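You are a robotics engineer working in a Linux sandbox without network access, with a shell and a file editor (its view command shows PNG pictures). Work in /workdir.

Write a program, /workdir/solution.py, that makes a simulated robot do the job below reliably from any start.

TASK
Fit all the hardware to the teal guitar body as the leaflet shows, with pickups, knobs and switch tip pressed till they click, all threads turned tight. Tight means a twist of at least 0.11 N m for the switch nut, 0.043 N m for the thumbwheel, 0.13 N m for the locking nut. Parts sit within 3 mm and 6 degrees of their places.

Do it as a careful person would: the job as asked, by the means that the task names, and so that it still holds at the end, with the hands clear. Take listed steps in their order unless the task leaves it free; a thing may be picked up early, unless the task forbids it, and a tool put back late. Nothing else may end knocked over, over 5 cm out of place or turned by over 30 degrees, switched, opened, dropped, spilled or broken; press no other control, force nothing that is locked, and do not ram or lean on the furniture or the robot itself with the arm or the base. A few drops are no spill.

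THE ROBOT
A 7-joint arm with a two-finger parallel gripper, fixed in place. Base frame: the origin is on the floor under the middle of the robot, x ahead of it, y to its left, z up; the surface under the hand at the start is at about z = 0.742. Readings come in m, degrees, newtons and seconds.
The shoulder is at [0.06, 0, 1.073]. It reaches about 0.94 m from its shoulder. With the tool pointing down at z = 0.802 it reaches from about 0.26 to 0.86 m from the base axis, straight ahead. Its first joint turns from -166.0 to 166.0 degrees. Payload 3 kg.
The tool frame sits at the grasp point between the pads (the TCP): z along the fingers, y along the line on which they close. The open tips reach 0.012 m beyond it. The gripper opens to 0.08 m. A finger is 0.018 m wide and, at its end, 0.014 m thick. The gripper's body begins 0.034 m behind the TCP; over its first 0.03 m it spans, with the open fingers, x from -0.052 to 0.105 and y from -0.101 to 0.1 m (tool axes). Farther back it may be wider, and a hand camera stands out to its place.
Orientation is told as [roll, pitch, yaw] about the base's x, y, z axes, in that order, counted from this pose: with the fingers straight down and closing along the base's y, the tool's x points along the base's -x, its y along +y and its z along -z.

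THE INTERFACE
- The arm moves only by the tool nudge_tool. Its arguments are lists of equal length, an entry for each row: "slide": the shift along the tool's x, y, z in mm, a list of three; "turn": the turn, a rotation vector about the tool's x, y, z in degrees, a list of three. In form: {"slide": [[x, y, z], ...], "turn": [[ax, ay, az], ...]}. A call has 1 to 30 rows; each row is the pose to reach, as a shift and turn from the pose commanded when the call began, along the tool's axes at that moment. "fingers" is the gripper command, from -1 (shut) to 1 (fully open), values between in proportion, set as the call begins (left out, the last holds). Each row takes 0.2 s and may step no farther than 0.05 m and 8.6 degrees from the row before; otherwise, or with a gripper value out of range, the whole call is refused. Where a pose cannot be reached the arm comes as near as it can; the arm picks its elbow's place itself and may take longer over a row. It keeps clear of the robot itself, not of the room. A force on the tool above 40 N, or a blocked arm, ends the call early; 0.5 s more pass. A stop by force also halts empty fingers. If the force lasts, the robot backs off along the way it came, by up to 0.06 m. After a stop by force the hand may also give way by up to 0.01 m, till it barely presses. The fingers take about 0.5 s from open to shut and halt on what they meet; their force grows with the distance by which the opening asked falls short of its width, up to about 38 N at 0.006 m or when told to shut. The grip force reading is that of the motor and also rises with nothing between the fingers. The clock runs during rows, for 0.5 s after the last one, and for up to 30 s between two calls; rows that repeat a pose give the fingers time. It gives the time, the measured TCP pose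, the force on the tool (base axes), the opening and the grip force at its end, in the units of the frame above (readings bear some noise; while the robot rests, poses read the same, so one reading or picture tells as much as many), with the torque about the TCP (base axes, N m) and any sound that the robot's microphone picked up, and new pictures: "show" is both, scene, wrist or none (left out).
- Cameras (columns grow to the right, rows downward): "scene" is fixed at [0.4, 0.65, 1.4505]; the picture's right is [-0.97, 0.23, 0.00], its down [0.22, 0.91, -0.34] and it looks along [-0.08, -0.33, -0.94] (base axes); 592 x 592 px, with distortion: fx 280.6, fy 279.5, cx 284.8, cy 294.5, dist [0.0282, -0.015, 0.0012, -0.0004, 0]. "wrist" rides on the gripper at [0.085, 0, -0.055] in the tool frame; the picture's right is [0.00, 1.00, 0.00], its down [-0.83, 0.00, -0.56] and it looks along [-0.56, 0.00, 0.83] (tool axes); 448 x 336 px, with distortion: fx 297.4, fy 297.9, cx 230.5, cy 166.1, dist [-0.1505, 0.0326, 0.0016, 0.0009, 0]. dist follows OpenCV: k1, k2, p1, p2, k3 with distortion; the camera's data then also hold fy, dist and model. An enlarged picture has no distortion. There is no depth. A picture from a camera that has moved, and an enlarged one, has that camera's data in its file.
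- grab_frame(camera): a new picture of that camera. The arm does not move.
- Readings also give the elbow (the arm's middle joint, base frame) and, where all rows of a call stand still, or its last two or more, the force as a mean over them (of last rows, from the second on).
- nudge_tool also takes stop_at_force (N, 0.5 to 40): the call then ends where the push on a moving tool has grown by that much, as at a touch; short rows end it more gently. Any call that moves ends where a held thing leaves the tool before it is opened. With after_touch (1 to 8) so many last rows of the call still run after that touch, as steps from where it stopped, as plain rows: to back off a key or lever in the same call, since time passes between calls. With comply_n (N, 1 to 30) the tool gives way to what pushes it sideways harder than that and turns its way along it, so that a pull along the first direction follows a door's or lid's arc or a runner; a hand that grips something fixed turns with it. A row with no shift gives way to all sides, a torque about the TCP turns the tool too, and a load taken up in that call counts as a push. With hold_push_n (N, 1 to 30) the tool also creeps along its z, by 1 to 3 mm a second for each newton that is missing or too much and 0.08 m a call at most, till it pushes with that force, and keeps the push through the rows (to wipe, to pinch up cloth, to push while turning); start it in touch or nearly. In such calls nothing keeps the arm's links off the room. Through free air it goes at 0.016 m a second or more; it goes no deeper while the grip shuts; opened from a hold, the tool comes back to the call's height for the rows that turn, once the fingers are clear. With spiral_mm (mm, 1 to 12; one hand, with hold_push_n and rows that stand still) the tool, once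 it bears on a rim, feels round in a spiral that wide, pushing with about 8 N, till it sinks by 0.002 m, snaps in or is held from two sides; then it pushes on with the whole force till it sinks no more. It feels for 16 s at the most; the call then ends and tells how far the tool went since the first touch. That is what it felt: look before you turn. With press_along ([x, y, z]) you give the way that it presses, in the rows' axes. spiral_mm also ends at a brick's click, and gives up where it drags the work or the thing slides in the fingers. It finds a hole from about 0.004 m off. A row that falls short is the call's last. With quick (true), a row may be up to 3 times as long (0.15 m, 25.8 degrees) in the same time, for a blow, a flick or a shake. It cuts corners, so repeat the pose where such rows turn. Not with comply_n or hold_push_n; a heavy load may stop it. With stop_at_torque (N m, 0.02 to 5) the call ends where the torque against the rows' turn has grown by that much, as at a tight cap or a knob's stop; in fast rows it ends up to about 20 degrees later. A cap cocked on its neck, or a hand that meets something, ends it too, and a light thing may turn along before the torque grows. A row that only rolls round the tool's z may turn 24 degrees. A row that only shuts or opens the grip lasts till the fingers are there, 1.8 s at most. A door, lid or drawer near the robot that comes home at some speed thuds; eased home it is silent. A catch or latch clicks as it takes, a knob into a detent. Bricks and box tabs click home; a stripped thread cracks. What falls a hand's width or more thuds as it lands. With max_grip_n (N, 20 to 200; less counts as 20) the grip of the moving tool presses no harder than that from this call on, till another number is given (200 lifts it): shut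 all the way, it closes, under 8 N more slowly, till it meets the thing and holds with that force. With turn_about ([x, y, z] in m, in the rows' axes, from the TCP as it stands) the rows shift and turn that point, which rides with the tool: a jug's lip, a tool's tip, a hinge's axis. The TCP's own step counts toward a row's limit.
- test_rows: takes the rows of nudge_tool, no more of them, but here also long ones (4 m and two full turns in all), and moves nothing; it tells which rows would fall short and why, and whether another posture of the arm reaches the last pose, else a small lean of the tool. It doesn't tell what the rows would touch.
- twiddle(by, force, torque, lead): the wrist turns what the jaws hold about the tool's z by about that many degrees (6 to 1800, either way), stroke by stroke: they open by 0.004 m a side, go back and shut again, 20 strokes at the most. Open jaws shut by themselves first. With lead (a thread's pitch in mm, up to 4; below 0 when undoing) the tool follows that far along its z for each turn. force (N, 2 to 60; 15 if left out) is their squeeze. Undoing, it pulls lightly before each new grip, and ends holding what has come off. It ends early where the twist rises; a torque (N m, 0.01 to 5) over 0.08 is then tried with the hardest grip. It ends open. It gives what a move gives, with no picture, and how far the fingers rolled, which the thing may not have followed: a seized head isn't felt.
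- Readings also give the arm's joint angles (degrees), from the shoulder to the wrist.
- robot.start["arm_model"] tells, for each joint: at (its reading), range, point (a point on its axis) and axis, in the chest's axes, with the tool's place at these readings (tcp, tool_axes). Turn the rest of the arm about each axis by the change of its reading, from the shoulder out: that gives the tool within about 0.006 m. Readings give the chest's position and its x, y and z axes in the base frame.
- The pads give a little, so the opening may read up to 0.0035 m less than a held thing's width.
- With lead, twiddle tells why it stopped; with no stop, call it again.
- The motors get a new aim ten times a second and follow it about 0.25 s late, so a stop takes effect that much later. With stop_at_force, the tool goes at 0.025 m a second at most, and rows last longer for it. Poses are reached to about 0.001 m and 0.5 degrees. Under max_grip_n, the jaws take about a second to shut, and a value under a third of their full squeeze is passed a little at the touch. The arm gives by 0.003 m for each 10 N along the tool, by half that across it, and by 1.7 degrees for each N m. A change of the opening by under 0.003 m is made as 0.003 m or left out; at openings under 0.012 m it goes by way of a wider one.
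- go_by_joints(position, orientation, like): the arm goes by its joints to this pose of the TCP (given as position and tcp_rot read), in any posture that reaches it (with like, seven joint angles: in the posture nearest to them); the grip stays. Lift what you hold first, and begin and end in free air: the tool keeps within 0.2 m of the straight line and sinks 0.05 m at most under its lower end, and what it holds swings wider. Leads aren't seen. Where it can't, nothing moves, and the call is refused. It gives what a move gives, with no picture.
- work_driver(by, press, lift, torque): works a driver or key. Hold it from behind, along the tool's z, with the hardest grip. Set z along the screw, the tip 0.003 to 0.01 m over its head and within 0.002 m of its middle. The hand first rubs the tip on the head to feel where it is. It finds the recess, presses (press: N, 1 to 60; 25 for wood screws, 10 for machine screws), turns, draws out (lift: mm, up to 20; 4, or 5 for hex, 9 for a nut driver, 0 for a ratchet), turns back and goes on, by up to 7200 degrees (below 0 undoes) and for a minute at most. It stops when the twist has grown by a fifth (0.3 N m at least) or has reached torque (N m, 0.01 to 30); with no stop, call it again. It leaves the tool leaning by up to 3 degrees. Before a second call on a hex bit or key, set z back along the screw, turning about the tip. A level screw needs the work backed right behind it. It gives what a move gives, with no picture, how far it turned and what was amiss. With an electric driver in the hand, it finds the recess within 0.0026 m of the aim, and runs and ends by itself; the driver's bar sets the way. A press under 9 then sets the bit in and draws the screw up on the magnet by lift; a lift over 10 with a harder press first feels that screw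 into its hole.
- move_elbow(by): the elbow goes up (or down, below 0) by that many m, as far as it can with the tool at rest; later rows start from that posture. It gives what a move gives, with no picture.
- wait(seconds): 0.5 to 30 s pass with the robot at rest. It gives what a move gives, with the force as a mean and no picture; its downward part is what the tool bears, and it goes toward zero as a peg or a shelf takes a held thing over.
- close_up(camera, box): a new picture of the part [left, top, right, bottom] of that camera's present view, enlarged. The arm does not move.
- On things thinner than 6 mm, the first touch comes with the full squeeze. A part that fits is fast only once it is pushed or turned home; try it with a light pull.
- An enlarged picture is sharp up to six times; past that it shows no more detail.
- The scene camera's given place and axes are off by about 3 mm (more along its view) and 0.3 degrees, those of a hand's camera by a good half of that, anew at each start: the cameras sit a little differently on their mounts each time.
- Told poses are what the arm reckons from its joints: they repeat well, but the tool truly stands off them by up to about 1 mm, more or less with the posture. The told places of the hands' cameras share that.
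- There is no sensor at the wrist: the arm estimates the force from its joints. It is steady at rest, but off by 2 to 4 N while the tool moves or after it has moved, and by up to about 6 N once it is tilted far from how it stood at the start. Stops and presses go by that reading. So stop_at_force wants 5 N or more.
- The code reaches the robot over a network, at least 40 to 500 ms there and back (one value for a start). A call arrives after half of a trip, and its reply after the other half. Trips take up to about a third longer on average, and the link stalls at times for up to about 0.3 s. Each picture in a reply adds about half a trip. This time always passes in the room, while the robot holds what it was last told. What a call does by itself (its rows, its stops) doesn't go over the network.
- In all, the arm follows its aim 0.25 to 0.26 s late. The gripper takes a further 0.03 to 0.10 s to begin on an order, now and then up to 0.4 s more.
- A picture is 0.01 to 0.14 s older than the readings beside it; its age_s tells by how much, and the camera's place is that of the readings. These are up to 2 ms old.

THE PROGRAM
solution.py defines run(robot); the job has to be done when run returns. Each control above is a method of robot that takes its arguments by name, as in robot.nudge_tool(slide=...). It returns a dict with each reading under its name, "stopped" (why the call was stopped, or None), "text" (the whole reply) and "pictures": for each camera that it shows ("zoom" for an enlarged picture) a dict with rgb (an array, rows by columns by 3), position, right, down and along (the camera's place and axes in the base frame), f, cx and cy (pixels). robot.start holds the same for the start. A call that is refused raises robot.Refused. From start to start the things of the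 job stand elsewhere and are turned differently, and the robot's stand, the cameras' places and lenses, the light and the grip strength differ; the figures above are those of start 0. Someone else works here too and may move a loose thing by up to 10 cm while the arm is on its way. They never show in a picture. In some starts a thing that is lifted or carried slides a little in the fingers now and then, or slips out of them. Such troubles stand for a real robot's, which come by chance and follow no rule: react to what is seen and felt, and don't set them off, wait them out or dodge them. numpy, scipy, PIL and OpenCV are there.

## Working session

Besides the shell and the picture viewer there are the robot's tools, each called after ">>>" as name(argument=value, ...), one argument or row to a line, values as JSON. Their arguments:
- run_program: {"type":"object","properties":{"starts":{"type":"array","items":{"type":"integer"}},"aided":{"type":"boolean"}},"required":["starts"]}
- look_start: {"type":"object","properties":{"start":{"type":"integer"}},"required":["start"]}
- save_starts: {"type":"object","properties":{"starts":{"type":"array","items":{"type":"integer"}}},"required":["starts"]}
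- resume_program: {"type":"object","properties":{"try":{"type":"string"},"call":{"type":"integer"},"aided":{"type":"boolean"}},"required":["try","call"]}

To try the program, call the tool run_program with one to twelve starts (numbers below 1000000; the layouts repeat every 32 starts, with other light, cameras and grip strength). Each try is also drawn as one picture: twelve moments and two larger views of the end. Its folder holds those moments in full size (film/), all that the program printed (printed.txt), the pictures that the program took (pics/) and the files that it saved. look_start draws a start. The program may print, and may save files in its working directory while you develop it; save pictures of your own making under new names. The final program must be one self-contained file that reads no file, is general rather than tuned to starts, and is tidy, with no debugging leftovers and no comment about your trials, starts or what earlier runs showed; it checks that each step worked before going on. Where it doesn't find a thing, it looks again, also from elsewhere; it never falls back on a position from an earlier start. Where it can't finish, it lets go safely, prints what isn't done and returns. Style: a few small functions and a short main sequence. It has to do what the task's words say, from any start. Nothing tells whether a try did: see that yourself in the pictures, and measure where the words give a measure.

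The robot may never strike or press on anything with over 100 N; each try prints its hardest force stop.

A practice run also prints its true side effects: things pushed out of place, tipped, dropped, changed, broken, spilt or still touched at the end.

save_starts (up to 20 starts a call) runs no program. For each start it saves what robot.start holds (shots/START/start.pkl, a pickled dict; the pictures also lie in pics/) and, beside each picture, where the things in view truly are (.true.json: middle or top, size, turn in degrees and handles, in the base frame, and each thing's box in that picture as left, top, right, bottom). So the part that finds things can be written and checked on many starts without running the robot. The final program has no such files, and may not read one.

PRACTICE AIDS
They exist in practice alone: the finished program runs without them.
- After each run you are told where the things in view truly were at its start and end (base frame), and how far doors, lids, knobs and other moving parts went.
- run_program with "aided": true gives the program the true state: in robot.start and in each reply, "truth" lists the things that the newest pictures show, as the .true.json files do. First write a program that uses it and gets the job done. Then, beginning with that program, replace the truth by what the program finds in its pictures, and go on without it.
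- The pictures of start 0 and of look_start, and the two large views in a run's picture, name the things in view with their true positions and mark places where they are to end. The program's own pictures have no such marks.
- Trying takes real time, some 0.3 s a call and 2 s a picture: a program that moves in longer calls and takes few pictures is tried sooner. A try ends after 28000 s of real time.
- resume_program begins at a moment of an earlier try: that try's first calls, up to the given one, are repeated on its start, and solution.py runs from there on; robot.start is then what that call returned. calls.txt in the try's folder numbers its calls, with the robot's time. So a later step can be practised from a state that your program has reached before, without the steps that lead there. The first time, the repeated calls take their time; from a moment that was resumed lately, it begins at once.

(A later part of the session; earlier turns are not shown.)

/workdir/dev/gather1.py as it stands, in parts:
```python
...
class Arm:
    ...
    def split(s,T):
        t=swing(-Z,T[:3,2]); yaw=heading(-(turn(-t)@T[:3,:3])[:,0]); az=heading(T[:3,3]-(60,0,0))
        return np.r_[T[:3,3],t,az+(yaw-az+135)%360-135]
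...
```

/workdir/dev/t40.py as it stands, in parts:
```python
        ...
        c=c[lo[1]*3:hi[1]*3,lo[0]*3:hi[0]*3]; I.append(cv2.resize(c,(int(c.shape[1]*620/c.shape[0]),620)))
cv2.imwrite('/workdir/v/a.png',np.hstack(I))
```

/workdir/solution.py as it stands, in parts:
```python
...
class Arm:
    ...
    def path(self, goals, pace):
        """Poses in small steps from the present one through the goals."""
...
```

>>> run_program(
  starts=[369,352,354,355,356,357,360,370,371,381],
)

```text
start 369: the program ran to its end; ended at 2691 s after 1047 calls; force stops 0; side effects: none; picture: runs/037_start369/film.png
truly, at the start (base frame, m): small pickup ring middle [0.097, 0.521, 0.757], turned 45.0 degrees; large pickup ring middle [0.145, 0.569, 0.757], turned 45.0 degrees; switch washer middle [0.028, 0.518, 0.756], turned -45.0 degrees; bridge middle [0.71, 0.231, 0.754], turned -142.0 degrees; tailpiece middle [0.625, 0.237, 0.759], turned 136.0 degrees; spacer middle [0.473, -0.001, 0.745], turned 20.0 degrees; neck pickup middle [0.295, 0.811, 0.753], turned 38.0 degrees; bridge pickup middle [0.146, 0.659, 0.761], turned -127.0 degrees; switch nut middle [0.065, 0.481, 0.758], turned -45.0 degrees; switch tip middle [0.077, 0.637, 0.745], turned -173.0 degrees; thumbwheel middle [0.554, 0.226, 0.758], turned -45.0 degrees; locking nut middle [0.728, 0.337, 0.747], turned 90.0 degrees; thumbwheel middle [0.519, 0.191, 0.758], turned -45.0 degrees; locking nut middle [0.553, 0.157, 0.755], turned -64.0 degrees; volume knob middle [0.585, 0.095, 0.755], turned 52.0 degrees; tone knob middle [0.455, 0.101, 0.755], turned -45.0 degrees
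truly, at the end (base frame, m): small pickup ring middle [0.097, 0.521, 0.757], turned 45.0 degrees; large pickup ring middle [0.329, 0.398, 0.792], turned -28.0 degrees; switch washer middle [0.028, 0.518, 0.756], turned -45.0 degrees; bridge middle [0.405, 0.324, 0.799], turned 135.0 degrees; tailpiece middle [0.439, 0.289, 0.801], turned 135.0 degrees; spacer middle [0.41, 0.26, 0.789], turned 72.0 degrees; neck pickup middle [0.306, 0.424, 0.781], turned 134.0 degrees; bridge pickup middle [0.369, 0.36, 0.781], turned 134.0 degrees; thumbwheel middle [0.379, 0.298, 0.789], turned -132.0 degrees; locking nut middle [0.41, 0.26, 0.809], turned 143.0 degrees; thumbwheel middle [0.431, 0.35, 0.789], turned -115.0 degrees; locking nut middle [0.469, 0.318, 0.809], turned -80.0 degrees; volume knob middle [0.585, 0.096, 0.755], turned 52.0 degrees; tone knob middle [0.454, 0.101, 0.755], turned -45.0 degrees; volume knob middle [0.53, 0.091, 0.755], turned 139.0 degrees; tone knob middle [0.432, 0.058, 0.747], turned -129.0 degrees
Stopped: the large ring could not be picked up. Still to be fitted: large ring, small ring, washer, switch nut, switch tip, volume knob, volume knob, tone knob, tone knob.

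start 352: the program ran to its end; ended at 1905 s after 859 calls; force stops 0; side effects: none; picture: runs/037_start352/film.png
truly, at the start (base frame, m): small pickup ring middle [0.097, 0.592, 0.757], turned 45.0 degrees; large pickup ring middle [0.145, 0.64, 0.757], turned 45.0 degrees; bridge middle [0.706, 0.36, 0.751], turned -19.0 degrees; tailpiece middle [0.687, 0.257, 0.755], turned -135.0 degrees; spacer middle [0.47, 0.095, 0.745], turned 143.0 degrees; spacer middle [0.711, 0.288, 0.753], turned 55.0 degrees; neck pickup middle [0.189, 0.792, 0.76], turned 95.0 degrees; bridge pickup middle [0.194, 0.689, 0.761], turned 45.0 degrees; switch nut middle [0.065, 0.552, 0.758], turned -45.0 degrees; thumbwheel middle [0.554, 0.297, 0.758], turned -45.0 degrees; locking nut middle [0.578, 0.223, 0.755], turned -2.0 degrees; thumbwheel middle [0.519, 0.262, 0.758], turned -45.0 degrees; locking nut middle [0.554, 0.131, 0.755], turned 61.0 degrees; volume knob middle [0.512, 0.15, 0.755], turned 38.0 degrees; tone knob middle [0.455, 0.172, 0.755], turned -45.0 degrees; volume knob middle [0.435, 0.115, 0.747], turned 21.0 degrees
truly, at the end (base frame, m): small pickup ring middle [0.306, 0.495, 0.786], turned -45.0 degrees; large pickup ring middle [0.369, 0.431, 0.786], turned -45.0 degrees; switch washer middle [0.205, 0.472, 0.785], turned -132.0 degrees; bridge middle [0.405, 0.395, 0.798], turned -45.0 degrees; tailpiece middle [0.439, 0.36, 0.801], turned 135.0 degrees; spacer middle [0.468, 0.389, 0.789], turned 140.0 degrees; spacer middle [0.41, 0.332, 0.789], turned 27.0 degrees; neck pickup middle [0.305, 0.495, 0.781], turned 135.0 degrees; bridge pickup middle [0.369, 0.431, 0.781], turned -45.0 degrees; switch nut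 middle [0.205, 0.471, 0.789], turned -102.0 degrees; switch tip middle [0.205, 0.471, 0.809], turned 139.0 degrees; thumbwheel middle [0.431, 0.421, 0.789], turned 19.0 degrees; locking nut middle [0.468, 0.389, 0.809], turned -22.0 degrees; thumbwheel middle [0.378, 0.369, 0.789], turned -110.0 degrees; locking nut middle [0.41, 0.331, 0.809], turned 134.0 degrees; volume knob middle [0.428, 0.496, 0.794], turned 87.0 degrees
All the hardware is fitted.

start 354: the program ran to its end; ended at 1713 s after 923 calls; force stops 0; side effects: none; picture: runs/037_start354/film.png
truly, at the start (base frame, m): small pickup ring middle [0.168, 0.521, 0.757], turned 45.0 degrees; large pickup ring middle [0.216, 0.569, 0.757], turned 45.0 degrees; bridge middle [0.698, 0.14, 0.756], turned -144.0 degrees; tailpiece middle [0.795, 0.281, 0.747], turned -138.0 degrees; spacer middle [0.641, 0.169, 0.753], turned 102.0 degrees; spacer middle [0.705, 0.156, 0.753], turned -100.0 degrees; neck pickup middle [0.257, 0.689, 0.761], turned 74.0 degrees; bridge pickup middle [0.355, 0.767, 0.753], turned 25.0 degrees; thumbwheel middle [0.625, 0.226, 0.758], turned -45.0 degrees; locking nut middle [0.633, 0.052, 0.749], turned 50.0 degrees; thumbwheel middle [0.59, 0.191, 0.758], turned -45.0 degrees; locking nut middle [0.783, 0.196, 0.748], turned 46.0 degrees; volume knob middle [0.489, 0.065, 0.747], turned -145.0 degrees; tone knob middle [0.525, 0.101, 0.755], turned -45.0 degrees; volume knob middle [0.597, 0.13, 0.755], turned 157.0 degrees; tone knob middle [0.655, 0.207, 0.755], turned -134.0 degrees
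truly, at the end (base frame, m): small pickup ring middle [0.378, 0.423, 0.786], turned -45.0 degrees; large pickup ring middle [0.442, 0.359, 0.786], turned -45.0 degrees; switch washer middle [0.278, 0.398, 0.785], turned 172.0 degrees; bridge middle [0.478, 0.323, 0.798], turned 135.0 degrees; tailpiece middle [0.513, 0.289, 0.801], turned 135.0 degrees; spacer middle [0.541, 0.318, 0.789], turned 113.0 degrees; spacer middle [0.483, 0.26, 0.789], turned 4.0 degrees; neck pickup middle [0.378, 0.423, 0.781], turned 135.0 degrees; bridge pickup middle [0.441, 0.359, 0.781], turned 135.0 degrees; switch nut middle [0.277, 0.398, 0.789], turned -49.0 degrees; switch tip middle [0.277, 0.399, 0.809], turned -78.0 degrees; thumbwheel middle [0.504, 0.349, 0.789], turned 34.0 degrees; locking nut middle [0.541, 0.318, 0.809], turned 89.0 degrees; thumbwheel middle [0.451, 0.297, 0.789], turned 36.0 degrees; locking nut middle [0.483, 0.259, 0.809], turned 114.0 degrees; volume knob middle [0.501, 0.424, 0.794], turned -142.0 degrees
All the hardware is fitted.

start 355: the program ran to its end; ended at 1804 s after 927 calls; force stops 0; side effects: none; picture: runs/037_start355/film.png
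truly, at the start (base frame, m): small pickup ring middle [0.063, 0.6, 0.757], turned 40.0 degrees; large pickup ring middle [0.116, 0.644, 0.757], turned 40.0 degrees; switch washer middle [-0.005, 0.603, 0.756], turned -50.0 degrees; bridge middle [0.697, 0.366, 0.751], turned 156.0 degrees; tailpiece middle [0.575, 0.265, 0.759], turned 135.0 degrees; spacer middle [0.526, 0.204, 0.753], turned -78.0 degrees; spacer middle [0.642, 0.221, 0.753], turned 111.0 degrees; neck pickup middle [0.167, 0.795, 0.759], turned -121.0 degrees; bridge pickup middle [0.205, 0.721, 0.761], turned -52.0 degrees; switch nut middle [0.028, 0.563, 0.758], turned -50.0 degrees; switch tip middle [0.044, 0.697, 0.748], turned 130.0 degrees; thumbwheel middle [0.554, 0.297, 0.758], turned -45.0 degrees; locking nut middle [0.733, 0.447, 0.747], turned 36.0 degrees; thumbwheel middle [0.519, 0.262, 0.758], turned -45.0 degrees; locking nut middle [0.511, 0.088, 0.755], turned 112.0 degrees; volume knob middle [0.599, 0.204, 0.755], turned 73.0 degrees
truly, at the end (base frame, m): small pickup ring middle [0.306, 0.495, 0.786], turned -45.0 degrees; large pickup ring middle [0.369, 0.431, 0.786], turned -45.0 degrees; switch washer middle [0.205, 0.471, 0.785], turned -110.0 degrees; bridge middle [0.405, 0.395, 0.798], turned 135.0 degrees; tailpiece middle [0.44, 0.36, 0.801], turned -46.0 degrees; spacer middle [0.469, 0.389, 0.789], turned -71.0 degrees; spacer middle [0.411, 0.332, 0.789], turned 114.0 degrees; neck pickup middle [0.306, 0.495, 0.781], turned 135.0 degrees; bridge pickup middle [0.369, 0.431, 0.781], turned -45.0 degrees; switch nut middle [0.205, 0.471, 0.789], turned -60.0 degrees; switch tip middle [0.205, 0.471, 0.809], turned -62.0 degrees; thumbwheel middle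 [0.432, 0.421, 0.789], turned -115.0 degrees; locking nut middle [0.411, 0.331, 0.809], turned -113.0 degrees; thumbwheel middle [0.379, 0.369, 0.789], turned 21.0 degrees; locking nut middle [0.469, 0.389, 0.809], turned 89.0 degrees; volume knob middle [0.429, 0.496, 0.794], turned 17.0 degrees
All the hardware is fitted.

start 356: the program ran to its end; ended at 1786 s after 956 calls; force stops 0; side effects: none; picture: runs/037_start356/film.png
truly, at the start (base frame, m): small pickup ring middle [0.097, 0.592, 0.757], turned 45.0 degrees; large pickup ring middle [0.145, 0.64, 0.757], turned 45.0 degrees; bridge middle [0.697, 0.317, 0.754], turned -34.0 degrees; tailpiece middle [0.662, 0.213, 0.753], turned 69.0 degrees; spacer middle [0.711, 0.266, 0.747], turned 42.0 degrees; spacer middle [0.685, 0.399, 0.745], turned 169.0 degrees; neck pickup middle [0.277, 0.778, 0.757], turned -110.0 degrees; bridge pickup middle [0.128, 0.771, 0.753], turned -31.0 degrees; thumbwheel middle [0.554, 0.297, 0.758], turned -45.0 degrees; locking nut middle [0.584, 0.245, 0.755], turned 93.0 degrees; thumbwheel middle [0.519, 0.262, 0.758], turned -45.0 degrees; locking nut middle [0.549, 0.111, 0.747], turned -89.0 degrees; volume knob middle [0.528, 0.212, 0.755], turned -110.0 degrees; tone knob middle [0.422, 0.131, 0.747], turned 24.0 degrees; volume knob middle [0.491, 0.171, 0.755], turned 151.0 degrees; tone knob middle [0.602, 0.179, 0.755], turned 22.0 degrees
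truly, at the end (base frame, m): small pickup ring middle [0.306, 0.495, 0.786], turned -45.0 degrees; large pickup ring middle [0.37, 0.431, 0.786], turned -46.0 degrees; switch washer middle [0.206, 0.471, 0.785], turned -162.0 degrees; bridge middle [0.405, 0.395, 0.798], turned -45.0 degrees; tailpiece middle [0.44, 0.36, 0.801], turned 135.0 degrees; spacer middle [0.41, 0.331, 0.789], turned 87.0 degrees; spacer middle [0.469, 0.389, 0.789], turned 179.0 degrees; neck pickup middle [0.306, 0.495, 0.781], turned -45.0 degrees; bridge pickup middle [0.369, 0.431, 0.781], turned 135.0 degrees; switch nut middle [0.206, 0.471, 0.789], turned -51.0 degrees; switch tip middle [0.206, 0.471, 0.809], turned -90.0 degrees; thumbwheel middle [0.432, 0.421, 0.789], turned 39.0 degrees; locking nut middle [0.469, 0.389, 0.809], turned 82.0 degrees; thumbwheel middle [0.379, 0.369, 0.789], turned 67.0 degrees; locking nut middle [0.411, 0.331, 0.809], turned -102.0 degrees; volume knob middle [0.516, 0.444, 0.794], turned -99.0 degrees
All the hardware is fitted.

start 357: the program ran to its end; ended at 1991 s after 1020 calls; force stops 2, the hardest at 40 N; side effects: none; picture: runs/037_start357/film.png
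truly, at the start (base frame, m): small pickup ring middle [0.097, 0.521, 0.757], turned 45.0 degrees; large pickup ring middle [0.145, 0.569, 0.757], turned 45.0 degrees; bridge middle [0.719, 0.25, 0.752], turned 166.0 degrees; tailpiece middle [0.637, 0.196, 0.762], turned 28.0 degrees; spacer middle [0.723, 0.386, 0.745], turned 38.0 degrees; spacer middle [0.8, 0.329, 0.745], turned -81.0 degrees; neck pickup middle [0.231, 0.778, 0.753], turned 96.0 degrees; bridge pickup middle [0.308, 0.748, 0.753], turned 120.0 degrees; thumbwheel middle [0.554, 0.226, 0.758], turned -45.0 degrees; locking nut middle [0.548, 0.146, 0.755], turned 129.0 degrees; thumbwheel middle [0.519, 0.191, 0.758], turned -45.0 degrees; locking nut middle [0.587, 0.123, 0.755], turned -45.0 degrees; volume knob middle [0.494, 0.141, 0.755], turned -45.0 degrees; tone knob middle [0.474, 0.089, 0.755], turned 56.0 degrees; volume knob middle [0.409, 0.079, 0.747], turned -134.0 degrees; tone knob middle [0.521, 0.017, 0.753], turned 52.0 degrees
truly, at the end (base frame, m): small pickup ring middle [0.306, 0.425, 0.786], turned -45.0 degrees; large pickup ring middle [0.369, 0.361, 0.786], turned -45.0 degrees; switch washer middle [0.205, 0.4, 0.785], turned -81.0 degrees; bridge middle [0.406, 0.324, 0.798], turned 135.0 degrees; tailpiece middle [0.44, 0.289, 0.801], turned -46.0 degrees; spacer middle [0.469, 0.318, 0.789], turned -120.0 degrees; spacer middle [0.411, 0.261, 0.789], turned 162.0 degrees; neck pickup middle [0.306, 0.424, 0.781], turned -45.0 degrees; bridge pickup middle [0.369, 0.36, 0.781], turned -45.0 degrees; switch nut middle [0.206, 0.4, 0.789], turned -43.0 degrees; switch tip middle [0.206, 0.4, 0.808], turned -120.0 degrees; thumbwheel middle [0.432, 0.35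, 0.789], turned 26.0 degrees; locking nut middle [0.469, 0.318, 0.809], turned 110.0 degrees; thumbwheel middle [0.379, 0.298, 0.789], turned 21.0 degrees; locking nut middle [0.411, 0.26, 0.809], turned -136.0 degrees; volume knob middle [0.429, 0.425, 0.794], turned -48.0 degrees
All the hardware is fitted.

start 360: the program ran to its end; ended at 1832 s after 870 calls; force stops 1, the hardest at 40 N; side effects: none; picture: runs/037_start360/film.png
truly, at the start (base frame, m): small pickup ring middle [0.132, 0.627, 0.757], turned 45.0 degrees; large pickup ring middle [0.18, 0.675, 0.757], turned 45.0 degrees; switch washer middle [0.064, 0.624, 0.756], turned -45.0 degrees; bridge middle [0.78, 0.414, 0.746], turned 151.0 degrees; tailpiece middle [0.658, 0.332, 0.762], turned 45.0 degrees; spacer middle [0.778, 0.371, 0.745], turned -71.0 degrees; spacer middle [0.577, 0.139, 0.745], turned -120.0 degrees; neck pickup middle [0.303, 0.79, 0.76], turned -19.0 degrees; bridge pickup middle [0.24, 0.727, 0.761], turned -137.0 degrees; switch nut middle [0.1, 0.587, 0.758], turned -45.0 degrees; switch tip middle [0.135, 0.76, 0.745], turned -15.0 degrees; thumbwheel middle [0.59, 0.332, 0.758], turned -45.0 degrees; locking nut middle [0.725, 0.339, 0.755], turned 150.0 degrees; thumbwheel middle [0.554, 0.297, 0.758], turned -45.0 degrees; locking nut middle [0.625, 0.259, 0.755], turned 130.0 degrees; volume knob middle [0.482, 0.139, 0.747], turned -8.0 degrees
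truly, at the end (base frame, m): small pickup ring middle [0.342, 0.531, 0.786], turned -45.0 degrees; large pickup ring middle [0.405, 0.467, 0.786], turned -45.0 degrees; switch washer middle [0.24, 0.507, 0.785], turned 74.0 degrees; bridge middle [0.44, 0.431, 0.798], turned -45.0 degrees; tailpiece middle [0.475, 0.397, 0.801], turned -45.0 degrees; spacer middle [0.504, 0.426, 0.789], turned 96.0 degrees; spacer middle [0.446, 0.367, 0.789], turned 155.0 degrees; neck pickup middle [0.341, 0.53, 0.781], turned -45.0 degrees; bridge pickup middle [0.404, 0.467, 0.781], turned 135.0 degrees; switch nut middle [0.24, 0.506, 0.789], turned -46.0 degrees; switch tip middle [0.24, 0.506, 0.808], turned -69.0 degrees; thumbwheel middle [0.467, 0.457, 0.789], turned 26.0 degrees; locking nut middle [0.504, 0.425, 0.809], turned -149.0 degrees; thumbwheel middle [0.414, 0.405, 0.789], turned 45.0 degrees; locking nut middle [0.446, 0.367, 0.809], turned 57.0 degrees; volume knob middle [0.551, 0.48, 0.794], turned -12.0 degrees
All the hardware is fitted.

start 370: the program ran to its end; ended at 2131 s after 1023 calls; force stops 0; side effects: none; picture: runs/037_start370/film.png
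truly, at the start (base frame, m): small pickup ring middle [0.026, 0.592, 0.757], turned 45.0 degrees; large pickup ring middle [0.074, 0.64, 0.757], turned 45.0 degrees; switch washer middle [-0.042, 0.588, 0.756], turned -45.0 degrees; bridge middle [0.636, 0.262, 0.746], turned -34.0 degrees; tailpiece middle [0.552, 0.297, 0.762], turned 45.0 degrees; spacer middle [0.46, 0.111, 0.753], turned 160.0 degrees; spacer middle [0.656, 0.392, 0.745], turned -9.0 degrees; neck pickup middle [0.264, 0.802, 0.753], turned -129.0 degrees; bridge pickup middle [0.081, 0.778, 0.758], turned 5.0 degrees; locking nut middle [0.471, 0.233, 0.755], turned 117.0 degrees; volume knob middle [0.438, 0.167, 0.755], turned 82.0 degrees; tone knob middle [0.351, 0.132, 0.747], turned -72.0 degrees; volume knob middle [0.53, 0.238, 0.755], turned -79.0 degrees; tone knob middle [0.387, 0.086, 0.747], turned -75.0 degrees; parts board middle [0.083, 0.648, 0.749], turned -45.0 degrees; guitar body middle [0.289, 0.444, 0.777], turned -45.0 degrees
truly, at the end (base frame, m): small pickup ring middle [0.234, 0.496, 0.786], turned -46.0 degrees; large pickup ring middle [0.298, 0.431, 0.786], turned -46.0 degrees; switch washer middle [0.133, 0.472, 0.785], turned -86.0 degrees; bridge middle [0.333, 0.395, 0.798], turned -45.0 degrees; tailpiece middle [0.368, 0.361, 0.801], turned 135.0 degrees; spacer middle [0.339, 0.332, 0.789], turned -114.0 degrees; spacer middle [0.397, 0.39, 0.789], turned -52.0 degrees; neck pickup middle [0.234, 0.496, 0.781], turned 135.0 degrees; bridge pickup middle [0.298, 0.431, 0.781], turned -46.0 degrees; switch nut middle [0.134, 0.472, 0.789], turned -58.0 degrees; switch tip middle [0.134, 0.472, 0.808], turned 28.0 degrees; thumbwheel middle [0.36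, 0.421, 0.789], turned -44.0 degrees; locking nut middle [0.339, 0.332, 0.809], turned -166.0 degrees; thumbwheel middle [0.307, 0.369, 0.789], turned 21.0 degrees; locking nut middle [0.397, 0.389, 0.809], turned 102.0 degrees; volume knob middle [0.444, 0.444, 0.794], turned 80.0 degrees
All the hardware is fitted.

start 371: the program ran to its end; ended at 1859 s after 944 calls; force stops 0; side effects: none; picture: runs/037_start371/film.png
truly, at the start (base frame, m): small pickup ring middle [0.026, 0.592, 0.757], turned 45.0 degrees; large pickup ring middle [0.074, 0.64, 0.757], turned 45.0 degrees; bridge middle [0.658, 0.371, 0.746], turned 46.0 degrees; tailpiece middle [0.552, 0.297, 0.762], turned 45.0 degrees; spacer middle [0.667, 0.413, 0.745], turned 55.0 degrees; spacer middle [0.438, 0.129, 0.753], turned -159.0 degrees; neck pickup middle [0.071, 0.771, 0.757], turned -12.0 degrees; bridge pickup middle [0.24, 0.832, 0.753], turned -138.0 degrees; thumbwheel middle [0.484, 0.297, 0.758], turned -45.0 degrees; locking nut middle [0.481, 0.161, 0.755], turned 66.0 degrees; thumbwheel middle [0.448, 0.262, 0.758], turned -45.0 degrees; locking nut middle [0.559, 0.209, 0.755], turned 120.0 degrees; volume knob middle [0.508, 0.218, 0.755], turned -37.0 degrees; tone knob middle [0.411, 0.176, 0.755], turned 88.0 degrees; volume knob middle [0.402, 0.1, 0.752], turned 2.0 degrees; tone knob middle [0.353, 0.131, 0.747], turned -166.0 degrees
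truly, at the end (base frame, m): small pickup ring middle [0.236, 0.495, 0.786], turned -45.0 degrees; large pickup ring middle [0.3, 0.431, 0.786], turned -45.0 degrees; switch washer middle [0.135, 0.471, 0.785], turned -130.0 degrees; bridge middle [0.335, 0.395, 0.798], turned -45.0 degrees; tailpiece middle [0.37, 0.361, 0.801], turned 135.0 degrees; spacer middle [0.399, 0.389, 0.789], turned -79.0 degrees; spacer middle [0.341, 0.331, 0.789], turned -136.0 degrees; neck pickup middle [0.236, 0.495, 0.781], turned 135.0 degrees; bridge pickup middle [0.3, 0.431, 0.781], turned -45.0 degrees; switch nut middle [0.136, 0.471, 0.789], turned -55.0 degrees; switch tip middle [0.136, 0.471, 0.808], turned -95.0 degrees; thumbwheel middle [0.362, 0.421, 0.789], turned -118.0 degrees; locking nut middle [0.399, 0.389, 0.809], turned 135.0 degrees; thumbwheel middle [0.309, 0.369, 0.789], turned 22.0 degrees; locking nut middle [0.341, 0.331, 0.809], turned -165.0 degrees; volume knob middle [0.446, 0.444, 0.794], turned -54.0 degrees
All the hardware is fitted.

start 381: the program ran to its end; ended at 1975 s after 950 calls; force stops 0; side effects: none; picture: runs/037_start381/film.png
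truly, at the start (base frame, m): small pickup ring middle [0.168, 0.521, 0.757], turned 45.0 degrees; large pickup ring middle [0.216, 0.569, 0.757], turned 45.0 degrees; switch washer middle [0.099, 0.518, 0.756], turned -45.0 degrees; bridge middle [0.753, 0.303, 0.751], turned -23.0 degrees; tailpiece middle [0.693, 0.226, 0.762], turned 45.0 degrees; spacer middle [0.52, 0.047, 0.745], turned -59.0 degrees; spacer middle [0.632, 0.051, 0.745], turned -107.0 degrees; neck pickup middle [0.183, 0.688, 0.753], turned -53.0 degrees; bridge pickup middle [0.396, 0.755, 0.753], turned -176.0 degrees; switch nut middle [0.136, 0.481, 0.758], turned -45.0 degrees; switch tip middle [0.137, 0.399, 0.745], turned 117.0 degrees; thumbwheel middle [0.625, 0.226, 0.758], turned -45.0 degrees; locking nut middle [0.71, 0.131, 0.75], turned -63.0 degrees; thumbwheel middle [0.59, 0.191, 0.758], turned -45.0 degrees; locking nut middle [0.513, 0.093, 0.755], turned 21.0 degrees; volume knob middle [0.565, 0.141, 0.755], turned -45.0 degrees
truly, at the end (base frame, m): small pickup ring middle [0.376, 0.423, 0.786], turned -47.0 degrees; large pickup ring middle [0.44, 0.359, 0.786], turned -46.0 degrees; switch washer middle [0.276, 0.401, 0.785], turned 84.0 degrees; bridge middle [0.475, 0.322, 0.798], turned -46.0 degrees; tailpiece middle [0.51, 0.288, 0.801], turned 134.0 degrees; spacer middle [0.539, 0.316, 0.789], turned -56.0 degrees; spacer middle [0.481, 0.259, 0.789], turned 167.0 degrees; neck pickup middle [0.377, 0.423, 0.781], turned -46.0 degrees; bridge pickup middle [0.44, 0.359, 0.781], turned -46.0 degrees; switch nut middle [0.276, 0.4, 0.789], turned -44.0 degrees; switch tip middle [0.276, 0.4, 0.809], turned -74.0 degrees; thumbwheel middle [0.502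, 0.348, 0.789], turned 4.0 degrees; locking nut middle [0.539, 0.316, 0.809], turned 72.0 degrees; thumbwheel middle [0.449, 0.296, 0.789], turned 14.0 degrees; locking nut middle [0.48, 0.258, 0.809], turned 9.0 degrees; volume knob middle [0.5, 0.423, 0.794], turned -44.0 degrees
All the hardware is fitted.
```

```bash
cd /workdir/runs; cmp ../solution.py ../dev/old/final037.py && echo same; grep -h -i -o -E "thud|pop\b|left the tool" 037_start*/calls.txt | sort | uniq -c; for s in 369 352 354 355 356 357 360 370 371 381; do echo -n "$s: "; grep -i -c -E "left the tool|thud" 037_start$s/calls.txt; done; timeout 40 python3 - <<'E'
import cv2,numpy as np,glob,os
def cell(f,t,h=200):
    a=cv2.imread(f); s=min(h/a.shape[0],h*1.2/a.shape[1]); a=cv2.resize(a[::-1,::-1],None,fx=s,fy=s,interpolation=cv2.INTER_AREA); c=np.zeros((h,int(h*1.2)+1,3),np.uint8); c[:a.shape[0],:a.shape[1]]=a[:h,:c.shape[1]]; return cv2.putText(c,t,(3,14),0,.5,(0,0,255),1)
def pics(s): return sorted(glob.glob(f'037_start{s}/pics/*.png'),key=lambda f:int(os.path.basename(f).split('_')[0]))
I=[]
for s in (352,354,355,356,357,360,370,371,381):
    F=pics(s); I+=[cell(F[k],f'{s} {k}') for k in (-28,-19,-10,-1)]
F=pics(369); I+=[cell(f,'369 '+os.path.basename(f)[:4]) for f in F[-96::4]]
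while len(I)%8: I.append(I[0]*0)
cv2.imwrite('/workdir/v/a.png',np.vstack([np.hstack(I[k:k+8]) for k in range(0,len(I),8)]))
E
```

```text
same
369: 0
352: 0
354: 0
355: 0
356: 0
357: 0
360: 0
370: 0
371: 0
381: 0
```

View /workdir/v/a.png

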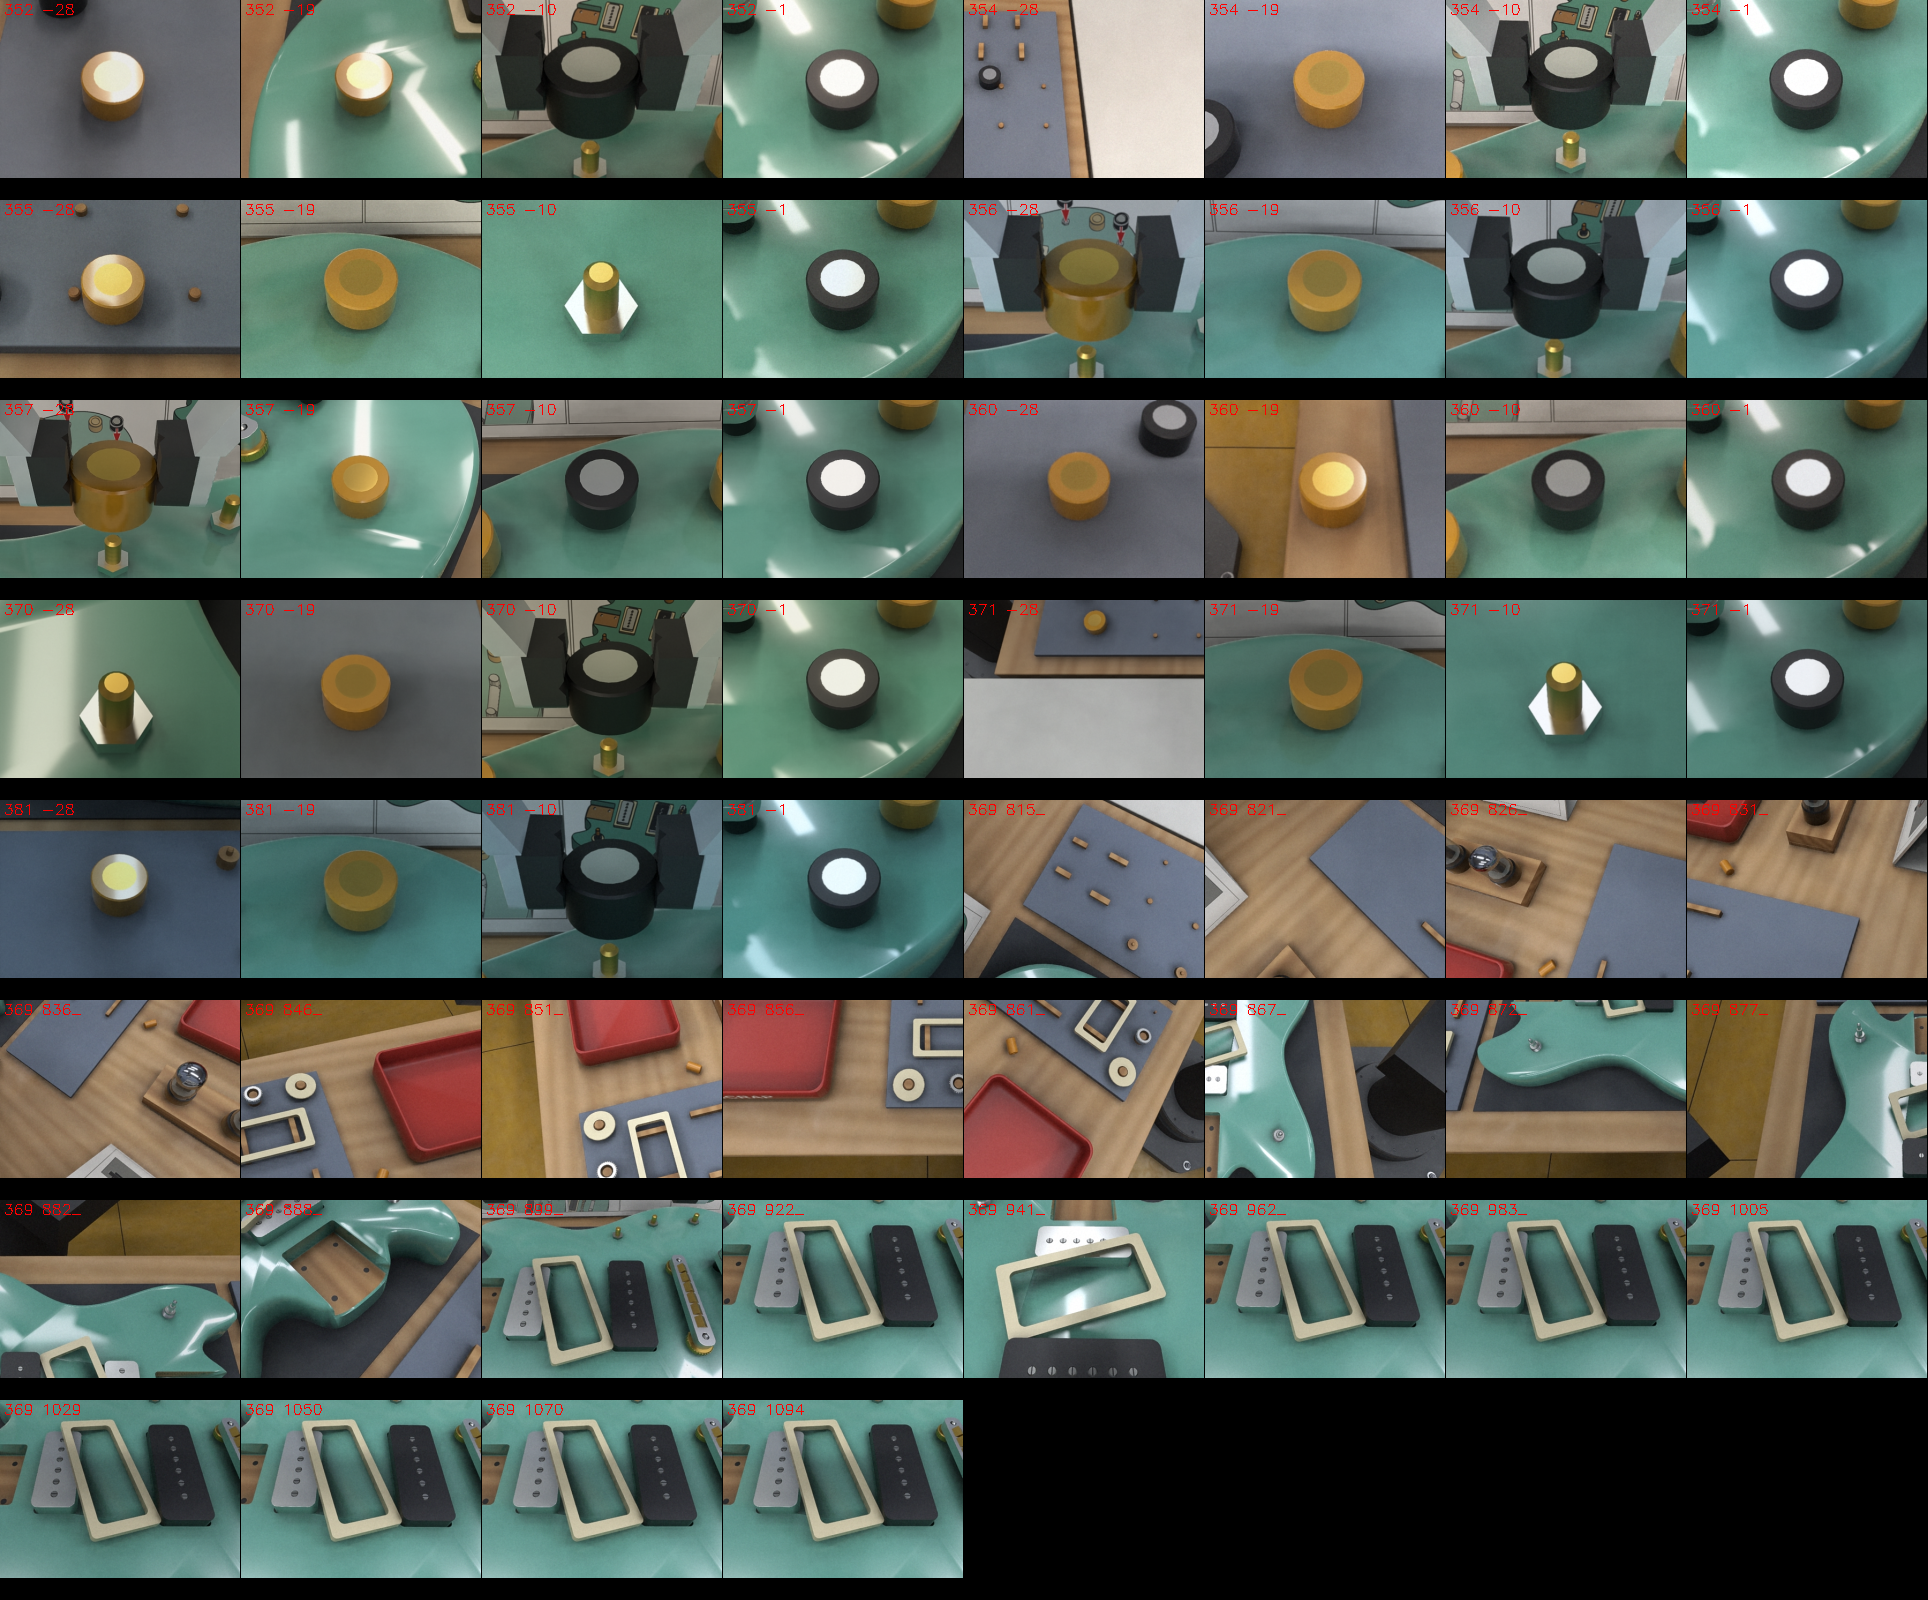

